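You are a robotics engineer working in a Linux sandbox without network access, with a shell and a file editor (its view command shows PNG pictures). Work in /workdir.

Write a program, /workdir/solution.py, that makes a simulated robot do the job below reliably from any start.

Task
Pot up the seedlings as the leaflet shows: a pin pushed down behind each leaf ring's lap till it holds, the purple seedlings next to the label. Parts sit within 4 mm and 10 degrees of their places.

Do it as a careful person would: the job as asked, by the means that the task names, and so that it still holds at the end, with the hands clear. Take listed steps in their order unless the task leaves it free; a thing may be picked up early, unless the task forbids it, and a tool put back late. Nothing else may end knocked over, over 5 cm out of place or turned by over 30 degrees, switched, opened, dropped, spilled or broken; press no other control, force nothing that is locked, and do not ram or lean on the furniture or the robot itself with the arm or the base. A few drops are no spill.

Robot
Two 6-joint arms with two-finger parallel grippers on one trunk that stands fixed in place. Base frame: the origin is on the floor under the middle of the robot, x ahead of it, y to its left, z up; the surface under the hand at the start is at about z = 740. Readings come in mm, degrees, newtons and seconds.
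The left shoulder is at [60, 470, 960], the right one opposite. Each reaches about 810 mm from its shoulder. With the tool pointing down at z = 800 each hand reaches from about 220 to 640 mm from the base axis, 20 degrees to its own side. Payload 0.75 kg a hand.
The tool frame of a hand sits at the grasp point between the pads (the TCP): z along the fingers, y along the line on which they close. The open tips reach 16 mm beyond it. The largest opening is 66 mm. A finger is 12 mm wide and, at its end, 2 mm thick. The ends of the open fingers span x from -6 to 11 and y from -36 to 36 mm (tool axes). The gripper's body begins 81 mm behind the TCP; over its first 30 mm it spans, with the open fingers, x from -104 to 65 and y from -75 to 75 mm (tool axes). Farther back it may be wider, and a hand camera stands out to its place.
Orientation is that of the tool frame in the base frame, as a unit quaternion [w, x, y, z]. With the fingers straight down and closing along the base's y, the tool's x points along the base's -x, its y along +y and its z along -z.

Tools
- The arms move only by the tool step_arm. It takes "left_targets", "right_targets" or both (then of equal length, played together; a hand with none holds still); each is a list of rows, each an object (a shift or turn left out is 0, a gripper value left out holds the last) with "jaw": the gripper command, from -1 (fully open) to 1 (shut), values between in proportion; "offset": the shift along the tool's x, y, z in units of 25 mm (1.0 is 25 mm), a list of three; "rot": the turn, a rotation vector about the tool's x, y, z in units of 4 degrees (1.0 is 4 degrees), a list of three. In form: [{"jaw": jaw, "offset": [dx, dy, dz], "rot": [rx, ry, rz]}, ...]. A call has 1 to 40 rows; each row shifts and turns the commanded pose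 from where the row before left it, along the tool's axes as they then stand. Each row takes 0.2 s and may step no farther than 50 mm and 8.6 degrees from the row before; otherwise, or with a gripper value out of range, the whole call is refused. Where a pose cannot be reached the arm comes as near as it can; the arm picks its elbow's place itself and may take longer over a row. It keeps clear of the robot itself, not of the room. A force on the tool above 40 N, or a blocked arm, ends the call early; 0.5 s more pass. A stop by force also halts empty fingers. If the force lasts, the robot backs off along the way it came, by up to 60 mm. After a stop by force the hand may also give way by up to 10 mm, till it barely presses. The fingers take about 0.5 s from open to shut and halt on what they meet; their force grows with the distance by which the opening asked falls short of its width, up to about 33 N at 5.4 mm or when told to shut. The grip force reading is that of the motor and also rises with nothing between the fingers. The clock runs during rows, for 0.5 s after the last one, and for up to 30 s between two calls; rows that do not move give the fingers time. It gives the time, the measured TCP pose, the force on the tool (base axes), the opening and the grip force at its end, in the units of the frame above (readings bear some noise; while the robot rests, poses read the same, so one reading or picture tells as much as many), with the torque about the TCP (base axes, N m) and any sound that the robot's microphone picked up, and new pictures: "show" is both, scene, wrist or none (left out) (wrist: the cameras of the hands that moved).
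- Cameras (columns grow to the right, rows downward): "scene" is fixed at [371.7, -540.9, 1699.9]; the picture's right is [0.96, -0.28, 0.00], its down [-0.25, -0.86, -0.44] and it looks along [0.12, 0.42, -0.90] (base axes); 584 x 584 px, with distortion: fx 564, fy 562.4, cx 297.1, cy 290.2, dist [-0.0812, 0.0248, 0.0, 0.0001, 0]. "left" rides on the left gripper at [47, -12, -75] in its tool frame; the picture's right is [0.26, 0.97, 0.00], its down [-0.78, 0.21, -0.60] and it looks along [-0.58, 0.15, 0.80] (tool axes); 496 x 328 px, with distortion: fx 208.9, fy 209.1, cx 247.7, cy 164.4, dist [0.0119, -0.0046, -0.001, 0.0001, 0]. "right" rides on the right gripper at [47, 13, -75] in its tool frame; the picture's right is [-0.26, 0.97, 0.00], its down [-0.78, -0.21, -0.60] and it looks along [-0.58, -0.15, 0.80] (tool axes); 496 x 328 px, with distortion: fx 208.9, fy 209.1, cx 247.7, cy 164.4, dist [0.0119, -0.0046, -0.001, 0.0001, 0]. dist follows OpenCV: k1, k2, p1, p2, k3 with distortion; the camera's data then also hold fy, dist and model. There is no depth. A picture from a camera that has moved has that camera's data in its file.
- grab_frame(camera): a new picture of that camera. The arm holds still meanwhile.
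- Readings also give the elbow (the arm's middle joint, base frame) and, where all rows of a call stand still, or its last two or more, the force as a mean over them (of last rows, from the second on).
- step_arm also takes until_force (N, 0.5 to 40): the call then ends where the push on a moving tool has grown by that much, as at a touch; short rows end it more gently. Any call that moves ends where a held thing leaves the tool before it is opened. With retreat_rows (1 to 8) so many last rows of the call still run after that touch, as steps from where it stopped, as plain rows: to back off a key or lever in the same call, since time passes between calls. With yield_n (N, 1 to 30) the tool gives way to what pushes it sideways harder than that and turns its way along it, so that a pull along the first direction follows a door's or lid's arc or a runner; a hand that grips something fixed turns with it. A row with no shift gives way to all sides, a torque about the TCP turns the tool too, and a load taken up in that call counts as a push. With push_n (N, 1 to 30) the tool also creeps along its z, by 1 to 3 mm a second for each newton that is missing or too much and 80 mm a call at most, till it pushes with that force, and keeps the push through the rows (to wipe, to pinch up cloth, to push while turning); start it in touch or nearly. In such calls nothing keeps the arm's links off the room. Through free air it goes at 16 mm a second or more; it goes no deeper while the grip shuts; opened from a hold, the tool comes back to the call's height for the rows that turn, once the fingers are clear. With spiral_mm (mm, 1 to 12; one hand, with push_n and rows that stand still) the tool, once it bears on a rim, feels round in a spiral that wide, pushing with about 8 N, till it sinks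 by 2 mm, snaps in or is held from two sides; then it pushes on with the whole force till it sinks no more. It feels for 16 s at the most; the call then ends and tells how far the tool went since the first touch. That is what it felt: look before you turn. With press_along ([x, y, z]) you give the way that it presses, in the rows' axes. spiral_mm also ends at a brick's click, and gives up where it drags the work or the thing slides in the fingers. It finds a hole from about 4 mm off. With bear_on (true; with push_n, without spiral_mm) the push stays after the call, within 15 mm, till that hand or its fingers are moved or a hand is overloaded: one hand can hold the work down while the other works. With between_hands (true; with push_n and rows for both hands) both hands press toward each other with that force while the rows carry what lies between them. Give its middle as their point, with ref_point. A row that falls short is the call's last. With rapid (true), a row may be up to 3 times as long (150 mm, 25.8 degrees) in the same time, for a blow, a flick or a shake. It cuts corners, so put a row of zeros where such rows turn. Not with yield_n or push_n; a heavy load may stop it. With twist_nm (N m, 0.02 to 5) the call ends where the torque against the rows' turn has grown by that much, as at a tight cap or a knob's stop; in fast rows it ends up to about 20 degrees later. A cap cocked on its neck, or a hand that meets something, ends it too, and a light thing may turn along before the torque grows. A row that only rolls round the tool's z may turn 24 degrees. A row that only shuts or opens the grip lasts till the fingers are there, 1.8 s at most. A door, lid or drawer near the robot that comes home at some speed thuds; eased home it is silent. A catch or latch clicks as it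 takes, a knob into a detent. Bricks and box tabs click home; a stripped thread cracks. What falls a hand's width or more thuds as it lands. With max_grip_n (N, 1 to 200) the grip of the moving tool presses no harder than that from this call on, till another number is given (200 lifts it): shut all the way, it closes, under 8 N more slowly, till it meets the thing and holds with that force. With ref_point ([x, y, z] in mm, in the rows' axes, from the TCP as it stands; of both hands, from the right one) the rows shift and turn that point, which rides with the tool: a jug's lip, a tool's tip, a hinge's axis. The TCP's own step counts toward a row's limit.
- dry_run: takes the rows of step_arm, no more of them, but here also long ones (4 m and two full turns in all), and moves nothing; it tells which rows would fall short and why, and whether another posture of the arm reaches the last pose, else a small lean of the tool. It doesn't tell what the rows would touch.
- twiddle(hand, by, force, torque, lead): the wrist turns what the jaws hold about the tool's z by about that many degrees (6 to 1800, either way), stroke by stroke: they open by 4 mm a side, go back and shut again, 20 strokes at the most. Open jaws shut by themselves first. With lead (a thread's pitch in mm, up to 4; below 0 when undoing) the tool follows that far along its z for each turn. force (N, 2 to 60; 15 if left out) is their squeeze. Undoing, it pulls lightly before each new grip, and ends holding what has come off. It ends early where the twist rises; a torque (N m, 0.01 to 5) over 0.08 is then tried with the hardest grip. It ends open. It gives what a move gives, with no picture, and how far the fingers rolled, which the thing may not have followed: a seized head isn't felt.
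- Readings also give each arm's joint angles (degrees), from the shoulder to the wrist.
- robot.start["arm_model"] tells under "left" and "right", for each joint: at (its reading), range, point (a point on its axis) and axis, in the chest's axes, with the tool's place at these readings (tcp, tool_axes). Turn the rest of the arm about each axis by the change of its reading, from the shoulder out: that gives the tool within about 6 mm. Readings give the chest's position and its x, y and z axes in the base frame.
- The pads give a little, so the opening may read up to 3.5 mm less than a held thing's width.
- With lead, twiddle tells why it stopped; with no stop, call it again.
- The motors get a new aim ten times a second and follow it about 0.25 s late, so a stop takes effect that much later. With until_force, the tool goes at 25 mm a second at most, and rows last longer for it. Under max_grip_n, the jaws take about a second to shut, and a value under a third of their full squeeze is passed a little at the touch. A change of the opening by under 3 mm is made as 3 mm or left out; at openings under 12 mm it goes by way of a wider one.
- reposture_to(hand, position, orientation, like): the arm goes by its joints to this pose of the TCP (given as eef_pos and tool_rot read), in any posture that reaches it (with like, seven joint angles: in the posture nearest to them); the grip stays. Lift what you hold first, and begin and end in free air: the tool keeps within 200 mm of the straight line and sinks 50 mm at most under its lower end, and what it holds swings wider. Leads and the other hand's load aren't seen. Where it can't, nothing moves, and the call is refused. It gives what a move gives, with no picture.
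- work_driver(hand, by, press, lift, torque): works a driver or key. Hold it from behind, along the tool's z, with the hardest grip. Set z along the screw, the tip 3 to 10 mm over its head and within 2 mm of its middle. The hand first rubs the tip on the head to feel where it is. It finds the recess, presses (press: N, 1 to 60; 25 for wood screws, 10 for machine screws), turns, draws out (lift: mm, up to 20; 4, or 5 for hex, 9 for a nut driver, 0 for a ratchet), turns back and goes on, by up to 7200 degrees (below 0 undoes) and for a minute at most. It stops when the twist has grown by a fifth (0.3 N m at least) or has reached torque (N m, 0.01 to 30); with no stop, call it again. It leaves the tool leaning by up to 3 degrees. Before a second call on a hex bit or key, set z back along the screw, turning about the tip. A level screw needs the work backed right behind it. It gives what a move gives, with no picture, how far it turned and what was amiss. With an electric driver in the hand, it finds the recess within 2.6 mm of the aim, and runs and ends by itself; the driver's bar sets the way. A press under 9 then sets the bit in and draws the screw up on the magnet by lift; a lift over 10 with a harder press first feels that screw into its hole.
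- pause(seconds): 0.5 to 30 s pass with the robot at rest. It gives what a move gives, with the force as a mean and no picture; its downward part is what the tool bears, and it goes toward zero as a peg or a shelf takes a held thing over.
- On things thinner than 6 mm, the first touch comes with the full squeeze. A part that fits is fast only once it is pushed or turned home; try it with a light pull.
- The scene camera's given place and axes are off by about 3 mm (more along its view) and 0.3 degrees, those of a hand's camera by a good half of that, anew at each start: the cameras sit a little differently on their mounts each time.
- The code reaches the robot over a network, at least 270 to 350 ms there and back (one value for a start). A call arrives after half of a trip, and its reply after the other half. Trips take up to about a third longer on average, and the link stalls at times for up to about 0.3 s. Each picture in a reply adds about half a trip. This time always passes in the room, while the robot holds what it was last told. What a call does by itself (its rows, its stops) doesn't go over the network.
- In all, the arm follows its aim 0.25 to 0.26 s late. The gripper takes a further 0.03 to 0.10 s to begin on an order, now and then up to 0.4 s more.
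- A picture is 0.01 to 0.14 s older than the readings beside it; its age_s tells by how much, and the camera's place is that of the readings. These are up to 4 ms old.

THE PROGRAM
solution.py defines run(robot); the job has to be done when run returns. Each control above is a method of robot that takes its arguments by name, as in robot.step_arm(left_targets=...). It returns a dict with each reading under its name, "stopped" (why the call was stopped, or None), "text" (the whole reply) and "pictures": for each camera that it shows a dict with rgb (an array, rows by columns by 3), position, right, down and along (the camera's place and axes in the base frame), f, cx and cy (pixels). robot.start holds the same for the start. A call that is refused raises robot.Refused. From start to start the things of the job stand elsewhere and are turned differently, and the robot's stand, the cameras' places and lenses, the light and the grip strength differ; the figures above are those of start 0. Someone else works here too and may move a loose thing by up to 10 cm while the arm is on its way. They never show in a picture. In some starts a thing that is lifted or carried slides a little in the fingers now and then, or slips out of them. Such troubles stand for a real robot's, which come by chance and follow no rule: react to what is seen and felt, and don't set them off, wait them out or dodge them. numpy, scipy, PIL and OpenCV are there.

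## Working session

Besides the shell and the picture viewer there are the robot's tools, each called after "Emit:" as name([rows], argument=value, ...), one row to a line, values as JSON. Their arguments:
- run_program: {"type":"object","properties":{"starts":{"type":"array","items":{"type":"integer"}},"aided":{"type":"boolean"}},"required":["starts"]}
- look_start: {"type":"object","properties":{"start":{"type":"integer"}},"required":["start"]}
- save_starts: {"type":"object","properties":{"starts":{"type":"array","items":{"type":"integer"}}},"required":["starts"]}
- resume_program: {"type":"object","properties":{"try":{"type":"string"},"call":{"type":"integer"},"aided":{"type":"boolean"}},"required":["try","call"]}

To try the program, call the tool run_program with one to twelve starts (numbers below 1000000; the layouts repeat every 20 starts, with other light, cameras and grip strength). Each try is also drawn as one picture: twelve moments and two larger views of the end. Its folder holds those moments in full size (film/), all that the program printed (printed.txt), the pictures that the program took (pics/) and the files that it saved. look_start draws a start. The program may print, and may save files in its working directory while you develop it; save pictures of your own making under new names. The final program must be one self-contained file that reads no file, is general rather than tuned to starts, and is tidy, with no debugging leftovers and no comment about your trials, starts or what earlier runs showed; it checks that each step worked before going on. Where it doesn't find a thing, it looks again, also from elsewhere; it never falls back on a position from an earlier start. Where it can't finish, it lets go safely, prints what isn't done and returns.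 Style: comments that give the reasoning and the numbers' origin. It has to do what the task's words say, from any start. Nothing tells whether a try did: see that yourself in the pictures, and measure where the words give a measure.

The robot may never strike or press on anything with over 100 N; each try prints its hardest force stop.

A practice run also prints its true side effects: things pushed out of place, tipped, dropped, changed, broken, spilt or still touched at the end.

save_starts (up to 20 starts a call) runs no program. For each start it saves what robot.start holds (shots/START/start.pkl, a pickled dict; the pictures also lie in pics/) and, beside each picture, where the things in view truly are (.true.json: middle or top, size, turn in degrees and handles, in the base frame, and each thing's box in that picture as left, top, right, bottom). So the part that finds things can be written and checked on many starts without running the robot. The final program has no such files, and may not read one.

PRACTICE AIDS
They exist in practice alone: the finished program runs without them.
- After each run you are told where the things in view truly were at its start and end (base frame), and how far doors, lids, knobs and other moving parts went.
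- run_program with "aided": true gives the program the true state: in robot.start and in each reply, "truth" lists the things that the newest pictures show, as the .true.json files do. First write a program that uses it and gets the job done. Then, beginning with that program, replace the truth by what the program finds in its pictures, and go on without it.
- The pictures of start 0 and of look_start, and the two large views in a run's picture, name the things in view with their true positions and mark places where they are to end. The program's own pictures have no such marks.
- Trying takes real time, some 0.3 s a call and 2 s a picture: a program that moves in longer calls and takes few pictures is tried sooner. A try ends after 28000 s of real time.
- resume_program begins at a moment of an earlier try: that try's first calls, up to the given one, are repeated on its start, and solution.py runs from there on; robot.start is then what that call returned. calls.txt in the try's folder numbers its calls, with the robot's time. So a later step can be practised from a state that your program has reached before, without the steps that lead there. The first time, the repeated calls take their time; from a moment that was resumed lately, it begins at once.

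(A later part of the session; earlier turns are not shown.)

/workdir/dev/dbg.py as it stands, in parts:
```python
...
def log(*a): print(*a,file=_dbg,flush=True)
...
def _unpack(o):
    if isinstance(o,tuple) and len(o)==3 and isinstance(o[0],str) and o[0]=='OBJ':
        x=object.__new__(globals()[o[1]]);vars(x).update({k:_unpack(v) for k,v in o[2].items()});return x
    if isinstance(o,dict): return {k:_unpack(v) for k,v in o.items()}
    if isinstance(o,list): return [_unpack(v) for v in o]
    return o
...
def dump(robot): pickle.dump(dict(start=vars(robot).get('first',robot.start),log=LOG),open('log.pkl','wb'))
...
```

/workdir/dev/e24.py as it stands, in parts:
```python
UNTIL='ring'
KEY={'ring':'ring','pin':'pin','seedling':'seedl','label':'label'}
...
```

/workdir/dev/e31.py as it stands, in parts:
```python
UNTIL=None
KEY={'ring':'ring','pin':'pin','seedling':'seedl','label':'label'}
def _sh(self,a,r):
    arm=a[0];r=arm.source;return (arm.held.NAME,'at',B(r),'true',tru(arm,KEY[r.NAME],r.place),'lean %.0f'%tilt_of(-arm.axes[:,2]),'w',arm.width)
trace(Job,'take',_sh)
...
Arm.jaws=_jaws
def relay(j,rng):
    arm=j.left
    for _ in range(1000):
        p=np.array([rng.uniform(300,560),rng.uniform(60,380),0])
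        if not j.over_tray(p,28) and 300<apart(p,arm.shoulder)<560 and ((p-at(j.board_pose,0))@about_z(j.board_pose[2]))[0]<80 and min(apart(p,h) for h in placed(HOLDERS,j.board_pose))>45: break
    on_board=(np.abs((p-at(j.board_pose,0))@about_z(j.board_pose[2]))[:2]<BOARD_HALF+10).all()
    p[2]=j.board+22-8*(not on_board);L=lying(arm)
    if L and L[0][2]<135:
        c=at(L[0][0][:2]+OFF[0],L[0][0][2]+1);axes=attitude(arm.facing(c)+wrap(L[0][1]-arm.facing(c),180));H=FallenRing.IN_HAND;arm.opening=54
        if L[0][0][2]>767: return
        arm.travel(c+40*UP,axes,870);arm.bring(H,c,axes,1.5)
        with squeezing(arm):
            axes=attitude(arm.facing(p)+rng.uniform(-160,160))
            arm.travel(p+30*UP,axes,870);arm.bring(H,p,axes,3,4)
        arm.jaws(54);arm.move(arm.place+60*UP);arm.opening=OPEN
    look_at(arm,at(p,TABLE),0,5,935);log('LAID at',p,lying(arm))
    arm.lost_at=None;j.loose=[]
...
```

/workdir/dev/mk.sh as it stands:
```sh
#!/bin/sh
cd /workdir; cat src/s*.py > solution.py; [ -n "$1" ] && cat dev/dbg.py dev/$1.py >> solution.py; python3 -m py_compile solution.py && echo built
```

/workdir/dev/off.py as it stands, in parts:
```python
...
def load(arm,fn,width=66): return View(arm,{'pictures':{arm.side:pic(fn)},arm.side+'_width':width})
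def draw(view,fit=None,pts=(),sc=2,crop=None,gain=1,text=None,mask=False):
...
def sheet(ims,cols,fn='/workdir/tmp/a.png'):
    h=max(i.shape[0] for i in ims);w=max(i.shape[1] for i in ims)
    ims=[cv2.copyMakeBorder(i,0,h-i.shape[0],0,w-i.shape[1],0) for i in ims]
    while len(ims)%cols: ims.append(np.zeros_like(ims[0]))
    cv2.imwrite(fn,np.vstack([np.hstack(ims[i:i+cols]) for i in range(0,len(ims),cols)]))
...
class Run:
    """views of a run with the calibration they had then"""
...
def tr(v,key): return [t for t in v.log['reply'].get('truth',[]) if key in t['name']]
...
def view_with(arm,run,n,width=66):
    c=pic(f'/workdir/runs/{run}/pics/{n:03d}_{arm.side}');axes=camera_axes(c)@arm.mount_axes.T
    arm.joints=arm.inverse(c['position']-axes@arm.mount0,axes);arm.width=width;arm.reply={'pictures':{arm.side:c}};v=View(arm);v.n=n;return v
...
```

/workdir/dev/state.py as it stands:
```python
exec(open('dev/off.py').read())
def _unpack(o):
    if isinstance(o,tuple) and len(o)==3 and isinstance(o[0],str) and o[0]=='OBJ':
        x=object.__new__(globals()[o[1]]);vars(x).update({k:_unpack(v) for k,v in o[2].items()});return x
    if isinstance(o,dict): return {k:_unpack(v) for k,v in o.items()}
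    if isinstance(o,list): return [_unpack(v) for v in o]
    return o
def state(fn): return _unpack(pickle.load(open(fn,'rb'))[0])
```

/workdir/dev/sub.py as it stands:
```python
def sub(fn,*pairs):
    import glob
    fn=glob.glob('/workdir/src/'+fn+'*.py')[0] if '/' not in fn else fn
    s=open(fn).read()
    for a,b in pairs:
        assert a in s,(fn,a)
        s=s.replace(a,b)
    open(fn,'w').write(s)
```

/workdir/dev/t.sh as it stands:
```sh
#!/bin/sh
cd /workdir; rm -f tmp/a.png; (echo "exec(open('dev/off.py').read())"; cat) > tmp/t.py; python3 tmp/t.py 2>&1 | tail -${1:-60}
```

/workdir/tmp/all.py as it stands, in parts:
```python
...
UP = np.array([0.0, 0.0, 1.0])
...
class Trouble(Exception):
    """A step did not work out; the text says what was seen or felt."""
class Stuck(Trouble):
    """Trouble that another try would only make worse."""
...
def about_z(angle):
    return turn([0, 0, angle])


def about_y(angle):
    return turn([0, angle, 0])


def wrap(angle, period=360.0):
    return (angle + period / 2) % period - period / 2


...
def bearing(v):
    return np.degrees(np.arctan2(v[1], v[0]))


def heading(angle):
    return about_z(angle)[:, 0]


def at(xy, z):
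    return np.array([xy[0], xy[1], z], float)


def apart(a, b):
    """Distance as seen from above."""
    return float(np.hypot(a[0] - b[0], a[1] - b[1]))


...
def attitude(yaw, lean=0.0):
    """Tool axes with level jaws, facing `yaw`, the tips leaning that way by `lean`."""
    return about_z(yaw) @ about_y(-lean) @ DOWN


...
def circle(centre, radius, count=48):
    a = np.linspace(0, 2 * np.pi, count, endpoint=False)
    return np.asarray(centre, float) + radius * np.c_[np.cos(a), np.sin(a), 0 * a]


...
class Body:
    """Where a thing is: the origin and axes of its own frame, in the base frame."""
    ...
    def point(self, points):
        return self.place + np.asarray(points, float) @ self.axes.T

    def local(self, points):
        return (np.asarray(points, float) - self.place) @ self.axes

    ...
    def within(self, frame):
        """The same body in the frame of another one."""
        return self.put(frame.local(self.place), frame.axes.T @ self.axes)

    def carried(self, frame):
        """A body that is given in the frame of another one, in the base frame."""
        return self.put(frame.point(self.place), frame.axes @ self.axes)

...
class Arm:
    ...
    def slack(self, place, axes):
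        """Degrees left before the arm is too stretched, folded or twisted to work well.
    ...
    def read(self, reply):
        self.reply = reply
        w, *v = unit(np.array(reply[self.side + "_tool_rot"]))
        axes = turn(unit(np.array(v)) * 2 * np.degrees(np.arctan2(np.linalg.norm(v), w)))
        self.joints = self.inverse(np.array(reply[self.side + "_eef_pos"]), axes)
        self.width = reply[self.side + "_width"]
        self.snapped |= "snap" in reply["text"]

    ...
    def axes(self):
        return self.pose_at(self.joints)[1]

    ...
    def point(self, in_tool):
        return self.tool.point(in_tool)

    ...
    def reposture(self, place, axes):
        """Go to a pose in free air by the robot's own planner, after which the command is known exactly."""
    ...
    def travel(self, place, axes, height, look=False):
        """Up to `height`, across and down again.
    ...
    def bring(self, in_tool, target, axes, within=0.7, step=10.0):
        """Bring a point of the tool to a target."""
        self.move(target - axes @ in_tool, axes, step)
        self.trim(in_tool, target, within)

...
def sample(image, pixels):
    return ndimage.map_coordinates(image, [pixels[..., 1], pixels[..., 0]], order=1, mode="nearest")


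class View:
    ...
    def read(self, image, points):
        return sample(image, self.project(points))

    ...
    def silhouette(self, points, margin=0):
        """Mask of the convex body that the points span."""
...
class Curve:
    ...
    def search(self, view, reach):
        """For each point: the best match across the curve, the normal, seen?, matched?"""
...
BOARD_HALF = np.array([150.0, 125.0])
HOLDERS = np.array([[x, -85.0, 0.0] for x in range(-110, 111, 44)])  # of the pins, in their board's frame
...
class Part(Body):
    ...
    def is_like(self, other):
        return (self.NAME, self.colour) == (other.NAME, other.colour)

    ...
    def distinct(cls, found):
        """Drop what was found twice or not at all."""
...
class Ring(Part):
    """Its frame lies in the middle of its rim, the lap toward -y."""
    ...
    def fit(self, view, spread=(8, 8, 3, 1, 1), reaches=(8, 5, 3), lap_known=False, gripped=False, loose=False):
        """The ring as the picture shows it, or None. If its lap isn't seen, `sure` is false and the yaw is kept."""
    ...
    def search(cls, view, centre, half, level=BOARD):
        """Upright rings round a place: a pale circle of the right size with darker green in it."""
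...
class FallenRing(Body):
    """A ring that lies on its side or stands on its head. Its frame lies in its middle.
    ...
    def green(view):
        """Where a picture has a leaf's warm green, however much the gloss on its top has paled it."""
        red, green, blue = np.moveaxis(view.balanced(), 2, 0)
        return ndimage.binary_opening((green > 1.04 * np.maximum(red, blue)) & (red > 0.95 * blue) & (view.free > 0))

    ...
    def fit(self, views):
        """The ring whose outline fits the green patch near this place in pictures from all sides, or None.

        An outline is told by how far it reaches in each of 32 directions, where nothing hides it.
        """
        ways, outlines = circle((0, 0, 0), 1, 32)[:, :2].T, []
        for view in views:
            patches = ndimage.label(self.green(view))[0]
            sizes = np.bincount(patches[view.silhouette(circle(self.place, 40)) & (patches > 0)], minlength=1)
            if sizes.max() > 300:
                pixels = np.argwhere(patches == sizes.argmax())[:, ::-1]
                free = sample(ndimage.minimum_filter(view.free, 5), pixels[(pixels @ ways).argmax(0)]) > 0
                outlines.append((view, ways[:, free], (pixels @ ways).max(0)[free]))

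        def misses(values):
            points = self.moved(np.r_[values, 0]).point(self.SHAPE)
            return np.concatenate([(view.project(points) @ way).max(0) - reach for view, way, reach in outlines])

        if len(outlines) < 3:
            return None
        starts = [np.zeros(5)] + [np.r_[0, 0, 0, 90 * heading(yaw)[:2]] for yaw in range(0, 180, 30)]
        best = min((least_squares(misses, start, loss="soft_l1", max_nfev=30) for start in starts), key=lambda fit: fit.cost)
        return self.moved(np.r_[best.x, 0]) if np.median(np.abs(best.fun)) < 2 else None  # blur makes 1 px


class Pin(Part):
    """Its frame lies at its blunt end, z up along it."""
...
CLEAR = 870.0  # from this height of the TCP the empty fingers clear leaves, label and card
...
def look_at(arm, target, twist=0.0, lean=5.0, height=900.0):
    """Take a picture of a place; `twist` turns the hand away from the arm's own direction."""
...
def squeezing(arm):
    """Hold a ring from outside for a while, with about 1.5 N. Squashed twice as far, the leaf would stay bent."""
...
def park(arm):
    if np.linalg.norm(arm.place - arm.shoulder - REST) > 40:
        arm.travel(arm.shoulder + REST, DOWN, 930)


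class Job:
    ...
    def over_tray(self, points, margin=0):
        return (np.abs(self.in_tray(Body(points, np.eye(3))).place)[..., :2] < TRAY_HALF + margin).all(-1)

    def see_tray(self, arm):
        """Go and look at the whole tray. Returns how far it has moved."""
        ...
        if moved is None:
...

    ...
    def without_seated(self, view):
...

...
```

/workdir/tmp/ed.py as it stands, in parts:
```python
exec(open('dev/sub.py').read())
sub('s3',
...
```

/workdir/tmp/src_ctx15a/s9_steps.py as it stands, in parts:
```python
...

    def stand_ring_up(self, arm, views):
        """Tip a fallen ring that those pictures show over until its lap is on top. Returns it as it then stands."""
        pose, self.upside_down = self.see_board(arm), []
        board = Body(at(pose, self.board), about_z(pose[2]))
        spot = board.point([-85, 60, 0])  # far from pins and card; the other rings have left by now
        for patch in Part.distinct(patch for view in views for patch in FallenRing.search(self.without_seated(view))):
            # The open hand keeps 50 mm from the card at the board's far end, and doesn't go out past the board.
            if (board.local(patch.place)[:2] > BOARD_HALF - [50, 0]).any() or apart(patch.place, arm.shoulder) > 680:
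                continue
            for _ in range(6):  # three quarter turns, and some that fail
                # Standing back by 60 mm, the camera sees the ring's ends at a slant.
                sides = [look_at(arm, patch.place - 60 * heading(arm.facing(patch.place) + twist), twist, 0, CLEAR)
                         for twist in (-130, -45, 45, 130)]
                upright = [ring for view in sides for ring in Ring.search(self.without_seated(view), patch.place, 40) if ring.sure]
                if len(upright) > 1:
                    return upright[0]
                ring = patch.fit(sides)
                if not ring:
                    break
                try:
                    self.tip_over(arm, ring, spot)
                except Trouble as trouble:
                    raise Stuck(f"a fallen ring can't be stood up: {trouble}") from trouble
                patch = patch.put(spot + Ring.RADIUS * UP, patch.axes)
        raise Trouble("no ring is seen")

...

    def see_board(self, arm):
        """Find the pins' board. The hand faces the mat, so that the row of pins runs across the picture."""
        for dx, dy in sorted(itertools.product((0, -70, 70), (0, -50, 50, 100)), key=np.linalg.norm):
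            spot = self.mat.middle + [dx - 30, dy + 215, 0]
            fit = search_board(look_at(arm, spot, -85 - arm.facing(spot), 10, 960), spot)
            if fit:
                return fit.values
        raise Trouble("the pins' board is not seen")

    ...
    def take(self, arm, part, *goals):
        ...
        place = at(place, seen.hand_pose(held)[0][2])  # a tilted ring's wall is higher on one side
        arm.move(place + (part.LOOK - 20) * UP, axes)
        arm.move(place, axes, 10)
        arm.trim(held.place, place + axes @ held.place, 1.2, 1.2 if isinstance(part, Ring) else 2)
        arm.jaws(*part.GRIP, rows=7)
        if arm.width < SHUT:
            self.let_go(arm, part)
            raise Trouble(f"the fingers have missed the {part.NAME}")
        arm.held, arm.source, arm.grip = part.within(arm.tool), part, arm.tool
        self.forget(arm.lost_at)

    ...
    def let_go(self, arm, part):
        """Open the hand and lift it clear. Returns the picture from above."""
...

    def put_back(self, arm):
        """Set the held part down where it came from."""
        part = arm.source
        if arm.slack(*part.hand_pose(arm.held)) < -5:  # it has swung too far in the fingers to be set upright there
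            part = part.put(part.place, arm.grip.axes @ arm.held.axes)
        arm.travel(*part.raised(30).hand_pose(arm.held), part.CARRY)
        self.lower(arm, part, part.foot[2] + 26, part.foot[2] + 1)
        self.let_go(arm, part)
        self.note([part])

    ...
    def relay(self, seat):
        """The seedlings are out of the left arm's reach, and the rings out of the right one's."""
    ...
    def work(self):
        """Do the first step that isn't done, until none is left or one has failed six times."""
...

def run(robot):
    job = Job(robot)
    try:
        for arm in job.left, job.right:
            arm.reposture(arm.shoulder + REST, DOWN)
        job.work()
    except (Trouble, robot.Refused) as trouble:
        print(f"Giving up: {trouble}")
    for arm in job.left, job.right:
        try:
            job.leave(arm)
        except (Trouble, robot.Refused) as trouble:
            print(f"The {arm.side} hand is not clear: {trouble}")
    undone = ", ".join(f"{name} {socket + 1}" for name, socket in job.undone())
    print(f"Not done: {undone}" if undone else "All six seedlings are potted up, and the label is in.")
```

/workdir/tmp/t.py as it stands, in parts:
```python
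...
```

View /workdir/tmp/a.png

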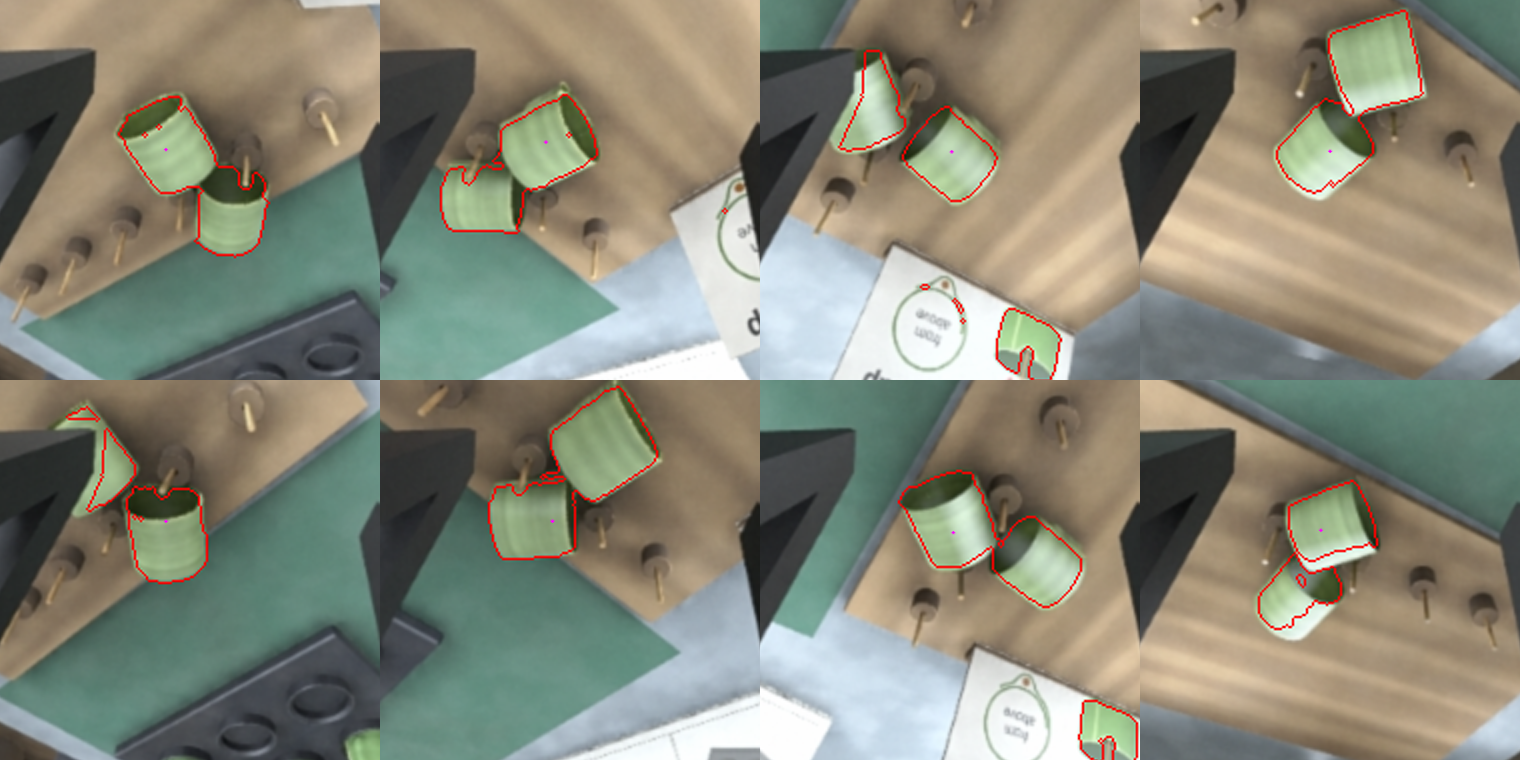

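```bash
cd /workdir && python3 - <<'E'
exec(open('dev/sub.py').read())
sub('s5',('''        An outline is told by how far it reaches in each of 32 directions, where nothing hides it.
        """
        ways, outlines = circle((0, 0, 0), 1, 32)[:, :2].T, []
        for view in views:
            patches = ndimage.label(self.green(view))[0]
            sizes = np.bincount(patches[view.silhouette(circle(self.place, 40)) & (patches > 0)], minlength=1)
            if sizes.max() > 300:
                pixels = np.argwhere(patches == sizes.argmax())[:, ::-1]
                free = sample(ndimage.minimum_filter(view.free, 5), pixels[(pixels @ ways).argmax(0)]) > 0
''','''        An outline is told by how far it reaches in each of 32 directions, where nothing hides it.
        What goes on for 10 mm past a ring's corners belongs to a second one, and counts as hidden, too.
        """
        ways, outlines = circle((0, 0, 0), 1, 32)[:, :2].T, []
        ball = self.place + np.concatenate([circle((0, 0, 0), 35) @ about_y(angle) for angle in range(0, 180, 20)])
        for view in views:
            near = view.silhouette(ball)
            patches = ndimage.label(self.green(view) & near)[0]
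            sizes = np.bincount(patches[patches > 0], minlength=1)
            if sizes.max() > 300:
                pixels = np.argwhere(patches == sizes.argmax())[:, ::-1]
                free = sample(ndimage.minimum_filter(view.free * near, 5), pixels[(pixels @ ways).argmax(0)]) > 0
'''))
E
dev/t.sh <<'E'
exec(open('dev/state.py').read().split('\n',1)[1])
run='099_start129';j=state(f'tmp/{run}.pk');V=lambda n:view_with(j.left,run,n)
P=Part.distinct(p for n in (163,164,165,166,168,169,170,171,172,173,174,176) for p in FallenRing.search(j.without_seated(V(n))));print([p.place for p in P])
ims=[]
for p,N in zip(P[:2]*2,((178,179,180,182),(184,185,187,188),(206,207,208,210),(212,213,214,215))):
    S=[j.without_seated(V(n)) for n in N];r=p.fit(S);print(r and (r.place,r.tilt,bearing(r.axes[:,2])))
    for v in S:
        ims.append(draw(v,pts=[r.point(r.SHAPE) if r else p.place],sc=2,crop=(130,70,320,260)))
sheet(ims[:8],4)
# earlier single rings
for name in '090_start98','091_start98','092_start96','093_start96','089_start90':
    try: R=Run(name)
    except Exception as e: continue
    idx=[n for n,l in enumerate(R.log) if l['tag'].startswith('_follow/look_at/stand_ring_up')]
    for i in range(0,len(idx)-3,4):
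        S=[R[n] for n in idx[i:i+4]];c=np.mean([v.eye for v in S],0)
        T=[t for v in S for t in tr(v,'ring')];t=min(T,key=lambda t:apart(t['centre'],c))
        if t['tilt']<20: continue
        out=[]
        for d in (0,0,0),(8,0,0),(-5,7,0):
            r=FallenRing(at(np.add(t['centre'],d),767),np.eye(3)).fit(S);out.append(r and ((r.place-t['centre']).round(1).tolist(),round(r.tilt),round(wrap(bearing(r.axes[:,2])-t['yaw']+90,180))))
        print(name,t['centre'],t['tilt'],out)
E
```

```text
[array([472.43, 364.91, 767.  ]), array([482.65, 320.41, 767.  ]), array([554.65, 500.41, 767.  ])]
(array([475.31, 364.54, 764.57]), 92.09009227534119, np.float64(-98.11239724023191))
(array([477.44, 315.62, 766.04]), 86.80263884559719, np.float64(52.07283861275234))
(array([475.51, 364.43, 764.76]), 92.82423480917318, np.float64(-98.80829453464462))
(array([477.46, 315.09, 765.1 ]), 87.27375059493319, np.float64(51.99620818526843))
091_start98 [358.0, 464.0, 765.0] 180 [None, None, None]
091_start98 [360.0, 465.0, 765.0] 90 [None, ([7.5, -1.1, -6.2], 11, 68), None]
091_start98 [360.0, 465.0, 765.0] 90 [([3.5, 1.6, -2.5], 11, 27), ([3.5, 1.6, -2.5], 11, 27), ([3.2, 1.8, -1.9], 10, 41)]
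093_start96 [427.0, 331.0, 765.0] 90 [([-3.0, 1.5, 1.6], 89, 1), ([-3.0, 1.4, 0.8], 90, 1), ([-3.0, 1.5, 1.6], 89, 1)]
093_start96 [470.0, 397.0, 765.0] 180 [([-2.6, 3.3, -2.0], 8, -50), ([-2.6, 3.2, -2.0], 7, -47), ([-2.6, 3.3, -2.0], 8, -50)]
093_start96 [465.0, 398.0, 769.0] 90 [([-4.2, 2.4, -2.0], 92, 2), ([-5.6, 2.5, -0.9], 90, 0), ([-4.2, 2.4, -2.0], 92, 2)]
```

View /workdir/tmp/a.png

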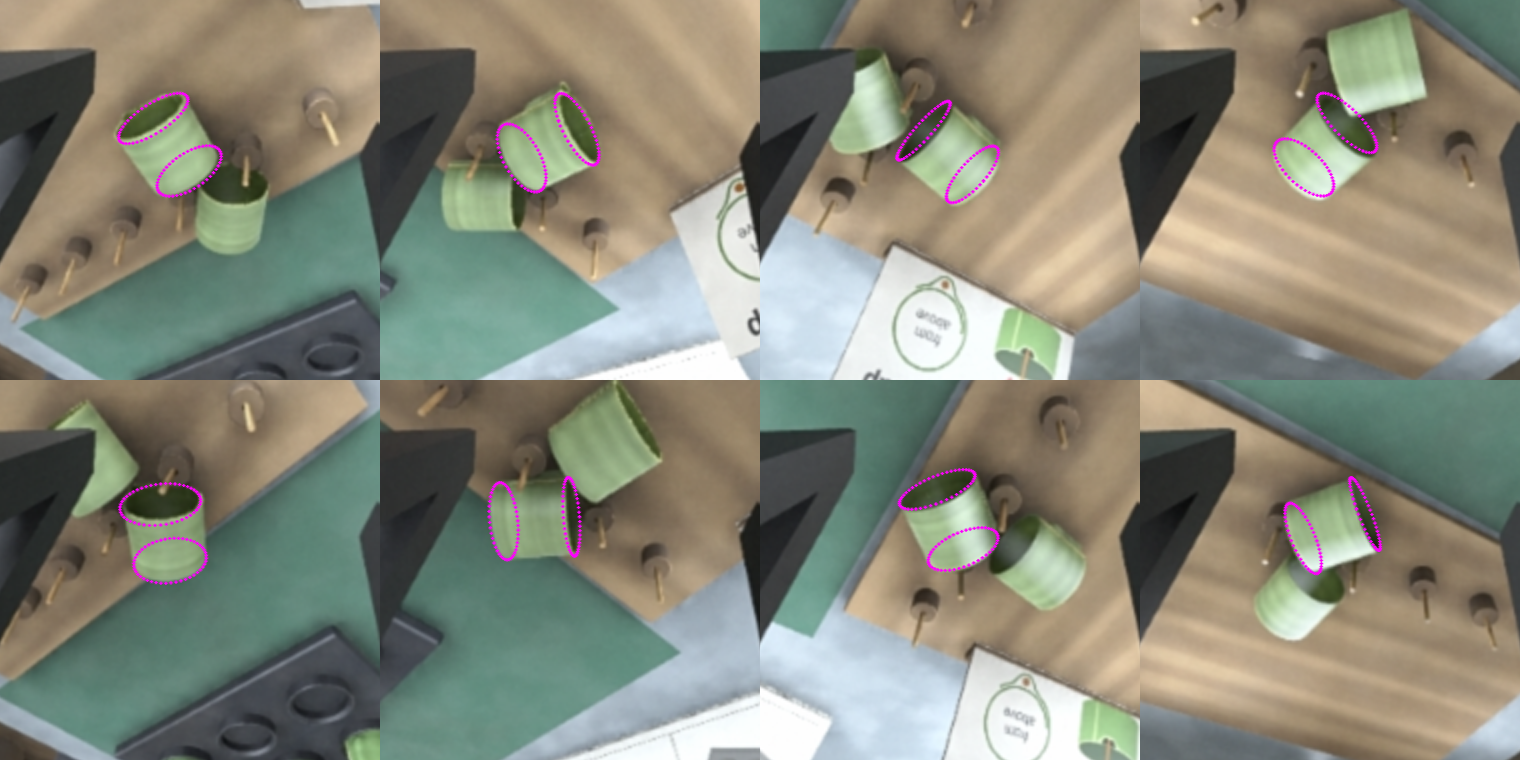

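```bash
cd /workdir && python3 - <<'E'
exec(open('dev/sub.py').read())
s=open('src/s9_steps.py').read()
a=s.index('    def stand_ring_up(');b=s.index('    def see_board(')
new='''    def fallen_rings(self, arm, views, board):
        """Their patches in some pictures. The open hand keeps 50 mm from the card, and doesn't go out past the board."""
        return [patch for view in views for patch in FallenRing.search(self.without_seated(view))
                if (board.local(patch.place)[:2] < BOARD_HALF - [50, 0]).all() and apart(patch.place, arm.shoulder) < 680]

    def stand_ring_up(self, arm, views):
        """Tip a fallen ring that those pictures show over until its lap is on top. Returns it as it then stands."""
        pose, self.upside_down = self.see_board(arm), []
        board = Body(at(pose, self.board), about_z(pose[2]))
        for place in [patch.place for patch in Part.distinct(self.fallen_rings(arm, views, board))]:
            for _ in range(6):  # three quarter turns, and some that fail
                # Standing back by 60 mm, the camera sees the ring's ends at a slant.
                sides = [look_at(arm, place - 60 * heading(arm.facing(place) + twist), twist, 0, CLEAR)
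                         for twist in (-130, -45, 45, 130)]
                upright = [ring for view in sides for ring in Ring.search(self.without_seated(view), place, 40) if ring.sure]
                if len(upright) > 1:
                    return upright[0]
                patch = min(self.fallen_rings(arm, sides, board), key=lambda one: apart(one.place, place), default=None)
                ring = patch and patch.fit(sides)
                if not ring:
                    break
                try:
                    place = self.tip_over(arm, ring, board)
                except Trouble as trouble:
                    raise Stuck(f"a fallen ring can't be stood up: {trouble}") from trouble
        raise Trouble("no ring is seen")

    def tip_over(self, arm, ring, board):
        """Give a fallen ring a quarter turn away from the shoulder. Returns where on the board it was left.

        The hand takes it leaning outward and lets go leaning inward. That turns it by 55
        degrees or more, and it falls the rest of the way by itself.
        """
        facing = arm.facing(ring.place)
        facing += wrap(bearing(ring.axes[:, 2]) - facing, 180) if abs(ring.tilt - 90) < 45 else 0
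        pins = board.point(np.concatenate([HOLDERS + up * UP for up in np.linspace(0, Pin.HEIGHT, 9)]))
        # Nearer to the ring's end, a finger gets past a pin that the ring has rolled against.
        for lean, twist, shift in itertools.product(range(24, -1, -2), (0, -15, 15, 180), (0, 7, 14)):
            middle, axes = ring.IN_HAND - [shift, 0, 0], attitude(facing + twist, lean)
            hand = Body(ring.place - axes @ middle, axes)
            on_a_pin = (np.abs(hand.local(pins) - [2.5, 0, -16]) < [10, 45, 33]).all(1).any()  # the fingers' last 65 mm
            if not on_a_pin and all(arm.slack(hand.place + up * UP, axes) > -2 for up in (0, ring.LOOK)):
                break
        else:
            raise Trouble("the hand can't get at it")
        arm.opening = ring.OPENING
        arm.travel(hand.place + ring.LOOK * UP, axes, CLEAR)
        arm.bring(middle, ring.place, axes, 1.2)
        spot = board.point([-85, 60, np.hypot(Ring.RADIUS, Ring.HEIGHT / 2)])  # far from pins and card; the other rings have left
        with squeezing(arm):
            axes = attitude(arm.facing(spot), -45)  # any farther, the gripper's body would come down on the board
            arm.travel(spot + 25 * UP - axes @ middle, axes, CLEAR)
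            arm.bring(middle, spot, axes, 3.0, 4.0)
        self.let_go(arm, ring)
        return spot

'''
open('src/s9_steps.py','w').write(s[:a]+new+s[b:])
sub('s9',('''        arm.held, arm.source, arm.grip = part.within(arm.tool), part, arm.tool
''','''        arm.held = part.within(arm.tool)
        # A part that has stood askew in the tray is not to be put back there, but on flat ground.
        if not (self.over_tray(part.place) and arm.source and arm.source.is_like(part)):
            arm.source, arm.grip = part, arm.tool
'''),('''"""Set the held part down where it came from."""''','''"""Set the held part down where it first came from."""'''))
e=open('dev/e31.py').read()
e=e[:e.index('def relay(j,rng)')].replace("UNTIL=None","UNTIL='ring'").replace("r=arm.source;","r=arm.held.carried(arm.tool);")+'''
def run(robot):
    st=129 if robot.start['time']>400 else 128
    s=pickle.load(open(f'/workdir/tmp/099_start{st}.pk','rb'));j=_unpack(s[0]);robot.first=s[2];J.append(j);j.failures=collections.Counter()
    for a in j.left,j.right: a.robot=robot;a.read(robot.start);a.command=a.joints.copy()
    if st==128: j.left.source=Ring([527,286,782],about_z(-57));j.left.grip=Body([527,286,790],attitude(43));j.failures['ring',2]=1
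    try:
        j.left.reposture(j.left.place+30*UP,j.left.axes);j.see_tray(j.left)
        j.work()
    except Done: park(j.left)
    except Trouble as e: log('TROUBLE',e)
    finally: dump(robot)
'''
open('dev/e33.py','w').write(e)
E
dev/mk.sh e33; for s in 128 129; do python3 - $s <<'E'
import sys,glob
s=sys.argv[1]
L=[l.split() for l in open(f'/workdir/runs/099_start{s}/calls.txt')]
N=sorted({int(f.split('/')[-1][:3]) for f in glob.glob(f'/workdir/runs/099_start{s}/pics/*.png')})
print(s,len(L),N[-1]);t=[float(l[1]) for l in L]
print(' '.join(f'{i+1}:{t[i]-t[i-1]:.1f}' for i in range(80,135)), t[100],t[130])
E
done
```

```text
built
128 188 228
81:2.3 82:2.2 83:1.6 84:1.3 85:1.2 86:1.6 87:1.6 88:1.6 89:1.2 90:1.8 91:1.7 92:1.6 93:1.2 94:1.7 95:1.2 96:1.2 97:1.6 98:1.3 99:1.2 100:1.6 101:1.3 102:1.2 103:1.6 104:2.4 105:4.4 106:7.4 107:6.4 108:6.4 109:7.2 110:6.2 111:3.1 112:3.8 113:2.2 114:1.7 115:2.8 116:2.6 117:2.8 118:1.8 119:1.7 120:3.6 121:1.6 122:2.4 123:2.8 124:6.4 125:7.6 126:6.4 127:3.1 128:3.9 129:2.0 130:1.8 131:1.7 132:2.9 133:2.6 134:3.0 135:1.8 291.1 400.1
129 290 342
81:5.4 82:4.0 83:2.0 84:2.3 85:2.9 86:6.2 87:2.3 88:2.0 89:1.6 90:1.2 91:1.3 92:1.3 93:1.6 94:2.5 95:5.5 96:2.6 97:2.9 98:3.4 99:3.5 100:2.0 101:2.3 102:2.7 103:6.2 104:2.5 105:2.1 106:1.7 107:1.2 108:1.2 109:1.3 110:1.7 111:2.4 112:6.5 113:2.0 114:2.2 115:2.9 116:6.7 117:2.2 118:2.0 119:1.6 120:1.6 121:1.8 122:1.3 123:1.6 124:1.2 125:1.7 126:1.3 127:1.3 128:2.1 129:2.4 130:4.9 131:2.6 132:2.8 133:3.5 134:3.0 135:3.7 341.5 414.4
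```

Emit:
resume_program(try="099_start128", call=105, aided=true)

```text
start 128: the program ran to its end; ended at 576 s after 105 calls; force stops 0; side effects: none; picture: runs/101_start128/film.png
truly, at the start (base frame, mm): black potting tray middle [530.0, -12.0, 757.0], turned -101.0 degrees; rolled leaf ring middle [361.0, 370.0, 765.0], turned -77.0 degrees; green plug seedling middle [399.0, -222.0, 789.0], turned -95.0 degrees; rolled leaf ring middle [359.0, 294.0, 765.0], turned -132.0 degrees; green plug seedling middle [506.0, -313.0, 789.0], turned -95.0 degrees; rolled leaf ring middle [445.0, 366.0, 765.0], turned -32.0 degrees; green plug seedling middle [384.0, -382.0, 789.0], turned -95.0 degrees; rolled leaf ring middle [442.0, 290.0, 765.0], turned -87.0 degrees; purple plug seedling middle [522.0, -254.0, 789.0], turned -95.0 degrees; purple plug seedling middle [392.0, -302.0, 789.0], turned -95.0 degrees; rolled leaf ring middle [525.0, 286.0, 765.0], turned -57.0 degrees; purple plug seedling middle [499.0, -393.0, 789.0], turned -95.0 degrees; yellow row label middle [599.0, -301.0, 789.0], turned -95.0 degrees; parts board middle [476.0, -310.0, 754.0], turned -95.0 degrees; seed cloth middle [676.0, -501.0, 764.0], its own corners [[577.0, -481.0, 754.0], [651.0, -509.0, 741.0], [769.0, -518.0, 741.0], [669.0, -460.0, 778.0]], 14% lying open
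truly, at the end (base frame, mm): black potting tray middle [432.0, 69.0, 757.0], turned -178.0 degrees; rolled leaf ring middle [499.0, 119.0, 771.0], turned -179.0 degrees; green plug seedling middle [399.0, -222.0, 789.0], turned -95.0 degrees; rolled leaf ring middle [431.0, 115.0, 771.0], turned -178.0 degrees; green plug seedling middle [506.0, -313.0, 789.0], turned -95.0 degrees; rolled leaf ring middle [502.0, 48.0, 771.0], turned 179.0 degrees; green plug seedling middle [384.0, -382.0, 789.0], turned -95.0 degrees; rolled leaf ring middle [362.0, 45.0, 771.0], turned -178.0 degrees; purple plug seedling middle [522.0, -254.0, 789.0], turned -95.0 degrees; rolled leaf ring middle [360.0, 114.0, 771.0], turned -179.0 degrees; purple plug seedling middle [392.0, -302.0, 789.0], turned -95.0 degrees; rolled leaf ring middle [432.0, 47.0, 771.0], turned -179.0 degrees; purple plug seedling middle [499.0, -393.0, 789.0], turned -95.0 degrees; yellow row label middle [599.0, -301.0, 789.0], turned -95.0 degrees; palm rib pin middle [579.0, 208.0, 768.0], turned 178.0 degrees; parts board middle [476.0, -310.0, 754.0], turned -95.0 degrees
ring 3: the ring can't be taken to its place as it is held
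```

Emit:
resume_program(try="099_start129", call=130, aided=true)

```text
start 129: the program ran to its end; ended at 1059 s after 191 calls; force stops 0; side effects: none; picture: runs/102_start129/film.png
truly, at the start (base frame, mm): black potting tray middle [477.0, 103.0, 757.0], turned -100.0 degrees; rolled leaf ring middle [320.0, 481.0, 765.0], turned -74.0 degrees; green plug seedling middle [345.0, -115.0, 789.0], turned -90.0 degrees; rolled leaf ring middle [322.0, 405.0, 765.0], turned -129.0 degrees; green plug seedling middle [460.0, -195.0, 789.0], turned -90.0 degrees; rolled leaf ring middle [404.0, 481.0, 765.0], turned -29.0 degrees; green plug seedling middle [345.0, -275.0, 789.0], turned -90.0 degrees; rolled leaf ring middle [405.0, 405.0, 765.0], turned -84.0 degrees; purple plug seedling middle [460.0, -115.0, 789.0], turned -90.0 degrees; rolled leaf ring middle [486.0, 486.0, 765.0], turned -109.0 degrees; purple plug seedling middle [345.0, -195.0, 789.0], turned -90.0 degrees; rolled leaf ring middle [488.0, 406.0, 765.0], turned -54.0 degrees; purple plug seedling middle [460.0, -275.0, 789.0], turned -90.0 degrees; yellow row label middle [551.0, -175.0, 789.0], turned -90.0 degrees; palm rib pin middle [327.0, 326.0, 768.0], turned -179.0 degrees; palm rib pin middle [371.0, 327.0, 768.0], turned -179.0 degrees
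truly, at the end (base frame, mm): black potting tray middle [387.0, 89.0, 757.0], turned -178.0 degrees; rolled leaf ring middle [316.0, 134.0, 771.0], turned -178.0 degrees; green plug seedling middle [345.0, -115.0, 789.0], turned -90.0 degrees; rolled leaf ring middle [457.0, 68.0, 771.0], turned -177.0 degrees; green plug seedling middle [460.0, -195.0, 789.0], turned -90.0 degrees; rolled leaf ring middle [455.0, 139.0, 771.0], turned -179.0 degrees; green plug seedling middle [345.0, -275.0, 789.0], turned -90.0 degrees; rolled leaf ring middle [318.0, 66.0, 771.0], turned -178.0 degrees; purple plug seedling middle [460.0, -115.0, 789.0], turned -90.0 degrees; rolled leaf ring middle [389.0, 66.0, 771.0], turned -179.0 degrees; purple plug seedling middle [345.0, -195.0, 789.0], turned -90.0 degrees; rolled leaf ring middle [386.0, 137.0, 771.0], turned -178.0 degrees; purple plug seedling middle [460.0, -275.0, 789.0], turned -90.0 degrees; yellow row label middle [551.0, -175.0, 789.0], turned -90.0 degrees; parts board middle [444.0, 416.0, 786.0], turned -89.0 degrees; parts board middle [430.0, -195.0, 754.0], turned -90.0 degrees
ring 6: no ring is seen
```

```bash
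cd /workdir; for r in 100_start128 101_start129; do grep -Ev "^  view|bear| trim|^track|^  jaws (16|0)" runs/$r/dbg.txt | sed 's/array//g;s/np.float64//g' | cut -c1-170 | head -42; done
```

```text
grep: runs/100_start128/dbg.txt: No such file or directory
grep: runs/101_start129/dbg.txt: No such file or directory
```

```bash
cd /workdir && for r in 101_start128 102_start129; do grep -Ev "^  view|bear| trim|^track|^  jaws (16|0)" runs/$r/dbg.txt | sed 's/array//g;s/np.float64//g' | cut -c1-170 | head -$([ $r = 101_start128 ] && echo 14 || echo 70); done
```

```text
## ring 2 t=306
find ('ring', None, (([498.4,  51.4, 793.7]), -176.8, 21.7), 1)
take ('ring', 'at', (([498.8,  51.2, 793.4]), -175.6, 0.0), 'true', ([504.0, 47.0, 777.0], -174.0, 20), 'lean 14', 'w', 1.4)
carry (([  4.2, -17.4,   7.3]), ([-16.1,  -9.3,  -0.2]), 'sh 0.97', 'w', 1.4)
carry TROUBLE the ring can't be taken to its place as it is held
FAILED ring 2 the ring can't be taken to its place as it is held
## ring 2 t=363
find ('ring', None, (([527., 286., 782.]), -57.0, 0.0), 1)
take ('ring', 'at', (([528.4, 285.4, 783.3]), -56.3, 0.0), 'true', ([527.0, 284.0, 765.0], -55.0, 1), 'lean 14', 'w', 1.7)
carry (([  3.1, -16.4,   8.1]), ([-1. ,  1.3, -3.6]), 'sh 0.90', 'w', 1.7)
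carry (([  3.2, -16.4,   8. ]), ([0.2, 0.2, 0.3]), 'sh 0.88', 'w', 1.7)
ease [-0.6 -0.8 -5. ]
check ('ring', 2, (([-69.2,  25.9, 788. ]), -1.8, 0.4), 'true', ([502.0, 48.0, 771.0], 179.0, 0), 'tray', [([432.0, 69.0, 757.0], -178.0)])
## ring 3 t=427
## ring 4 t=417
see_board [433.41 419.3    1.27]
fit (([474., 363., 767.]), (([475.3, 364.3, 764.8]), 'axis', 82, 'tilt 91.7'), [([477.0, 313.0, 765.0], 50.0, 90), ([474.0, 362.0, 765.0], 81.0, 90)])
 STOP left stopped in row 5 (left hand): the held thing left the tool; the commanded pose is now the  [476.32 364.86 774.58] 35.0 1.0
  jaws 34.8 -> 35.0 0.7 at [474. 364. 775.] lean 24
   rings [([475.0, 363.0, 766.0], 172.0, 90)]
  jaws 38.5 -> 38.9 0.1 at [356. 477. 778.] lean 45
   rings [([357.0, 473.0, 765.0], -66.0, 0)]
  jaws 54.0 -> 53.8 0.1 at [356. 477. 777.] lean 45
   rings [([357.0, 473.0, 765.0], -66.0, 0)]
stand_ring_up ((([357.6, 478.7, 782.1]), -66.6, 0.5), ([357.0, 473.0, 765.0], -66.0, 0))
find ('ring', None, (([357.6, 478.7, 782.1]), -66.6, 0.5), 0)
take ('ring', 'at', (([357. , 477.7, 782.1]), -66.8, 0.0), 'true', ([358.0, 474.0, 765.0], -62.0, 0), 'lean 0', 'w', 1.7)
carry (([  2.7, -17.2,   8.1]), ([-0. ,  0.1, -4.4]), 'sh 1.00', 'w', 1.7)
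carry (([  2.7, -17.2,   8.1]), ([ 0.3, -0.1, -0.2]), 'sh 1.00', 'w', 1.7)
ease [ 0.7 -0.  -5. ]
check ('ring', 4, (([ -0.4, -46. , 787.6]), -0.4, 1.5), 'true', ([386.0, 137.0, 771.0], -178.0, 0), 'tray', [([387.0, 89.0, 757.0], -178.0)])
## ring 5 t=594
see_board [433.23 419.79   1.38]
fit (([478., 315., 767.]), (([477.7, 314.2, 765.6]), 'axis', 50, 'tilt 93.7'), [([477.0, 313.0, 765.0], 50.0, 90)])
 STOP left stopped in row 5 (left hand): the held thing left the tool; the commanded pose is now the  [469.54 303.94 766.36] 35.8 0.1
  jaws 34.8 -> 35.0 0.1 at [469. 305. 767.] lean 26
   rings [([479.0, 316.0, 765.0], 139.0, 90)]
  jaws 38.5 -> 38.6 0.1 at [346. 476. 788.] lean 45
   rings []
  jaws 54.0 -> 53.5 0.1 at [346. 477. 788.] lean 45
   rings []
stand_ring_up TROUBLE no ring is seen
find TROUBLE no ring is seen
FAILED ring 5 no ring is seen
## ring 5 t=734
see_board [434.27 421.14   1.47]
fit (([482., 321., 767.]), (([480.7, 318.8, 765.1]), 'axis', 49, 'tilt 95.1'), [([480.0, 317.0, 765.0], 49.0, 90)])
 STOP left stopped in row 6 (left hand): the held thing left the tool; the commanded pose is now the  [478.68 309.87 772.56] 34.2 1.9
  jaws 34.8 -> 34.2 2.2 at [479. 310. 773.] lean 28
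   rings [([483.0, 317.0, 766.0], 147.0, 91)]
  jaws 38.5 -> 38.1 0.1 at [353. 479. 782.] lean 45
   rings [([354.0, 478.0, 765.0], 38.0, 180)]
  jaws 54.0 -> 54.3 0.1 at [353. 479. 782.] lean 45
   rings [([354.0, 478.0, 765.0], 38.0, 180)]
fit (([352., 481., 767.]), (([352.9, 480.8, 762.2]), 'axis', -71, 'tilt 9.8'), [([354.0, 478.0, 765.0], -52.0, 180)])
 STOP left stopped in row 5 (left hand): the held thing left the tool; the commanded pose is now the  [355.36 480.45 772.63] 36.7 2.9
 STOP left stopped in row 1 (left hand): the held thing left the tool; the commanded pose is now the  [355.64 480.06 772.63] 35.0 2.0
  jaws 34.8 -> 35.0 1.6 at [356. 480. 773.] lean 12
   rings [([355.0, 480.0, 765.0], 40.0, 180)]
  jaws 38.5 -> 38.4 0.7 at [355. 479. 775.] lean 45
   rings [([358.0, 479.0, 771.0], 91.0, 96)]
  jaws 54.0 -> 54.3 0.1 at [355. 479. 775.] lean 45
   rings [([358.0, 484.0, 768.0], 99.0, 90)]
fit (([350., 510., 767.]), (([351.5, 511. , 765. ]), 'axis', 7, 'tilt 93.8'), [([354.0, 508.0, 765.0], 8.0, 90)])
 STOP left stopped in row 4 (left hand): the held thing left the tool; the commanded pose is now the  [353.01 510.32 773.73] 34.7 0.1
  jaws 34.8 -> 35.0 0.9 at [353. 511. 774.] lean 14
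   rings [([356.0, 510.0, 766.0], -98.0, 90)]
  jaws 38.5 -> 38.9 0.0 at [357. 480. 777.] lean 45
   rings [([364.0, 479.0, 765.0], -117.0, 0)]
  jaws 54.0 -> 54.0 0.1 at [356. 480. 777.] lean 45
   rings [([364.0, 479.0, 765.0], -117.0, 0)]
stand_ring_up ((([364.2, 481.8, 782. ]), -116.0, 0.9), ([364.0, 479.0, 765.0], -117.0, 0))
find ('ring', None, (([364.2, 481.8, 782. ]), -116.0, 0.9), 0)
take ('ring', 'at', (([364. , 481. , 780.5]), -116.7, 0.0), 'true', ([365.0, 480.0, 765.0], -117.0, 0), 'lean 0', 'w', 1.7)
carry (([  3.3, -17.5,   8.7]), ([ 0.5, -0.3, -0. ]), 'sh 1.00', 'w', 1.7)
carry (([  3.4, -17.5,   8.4]), ([ 0.3, -0.4, -0.1]), 'sh 1.00', 'w', 1.7)
ease [-0.8  0.4 -7. ]
check ('ring', 5, (([-69. , -45.1, 786.7]), 0.2, 1.5), 'true', ([455.0, 139.0, 771.0], -179.0, 0), 'tray', [([387.0, 89.0, 757.0], -178.0)])
```

```bash
cd /workdir && dev/mk.sh && rm -rf tmp/src_ctx15b && cp -r src tmp/src_ctx15b && awk 'length>130' solution.py | wc -l
```

```text
built
1
```

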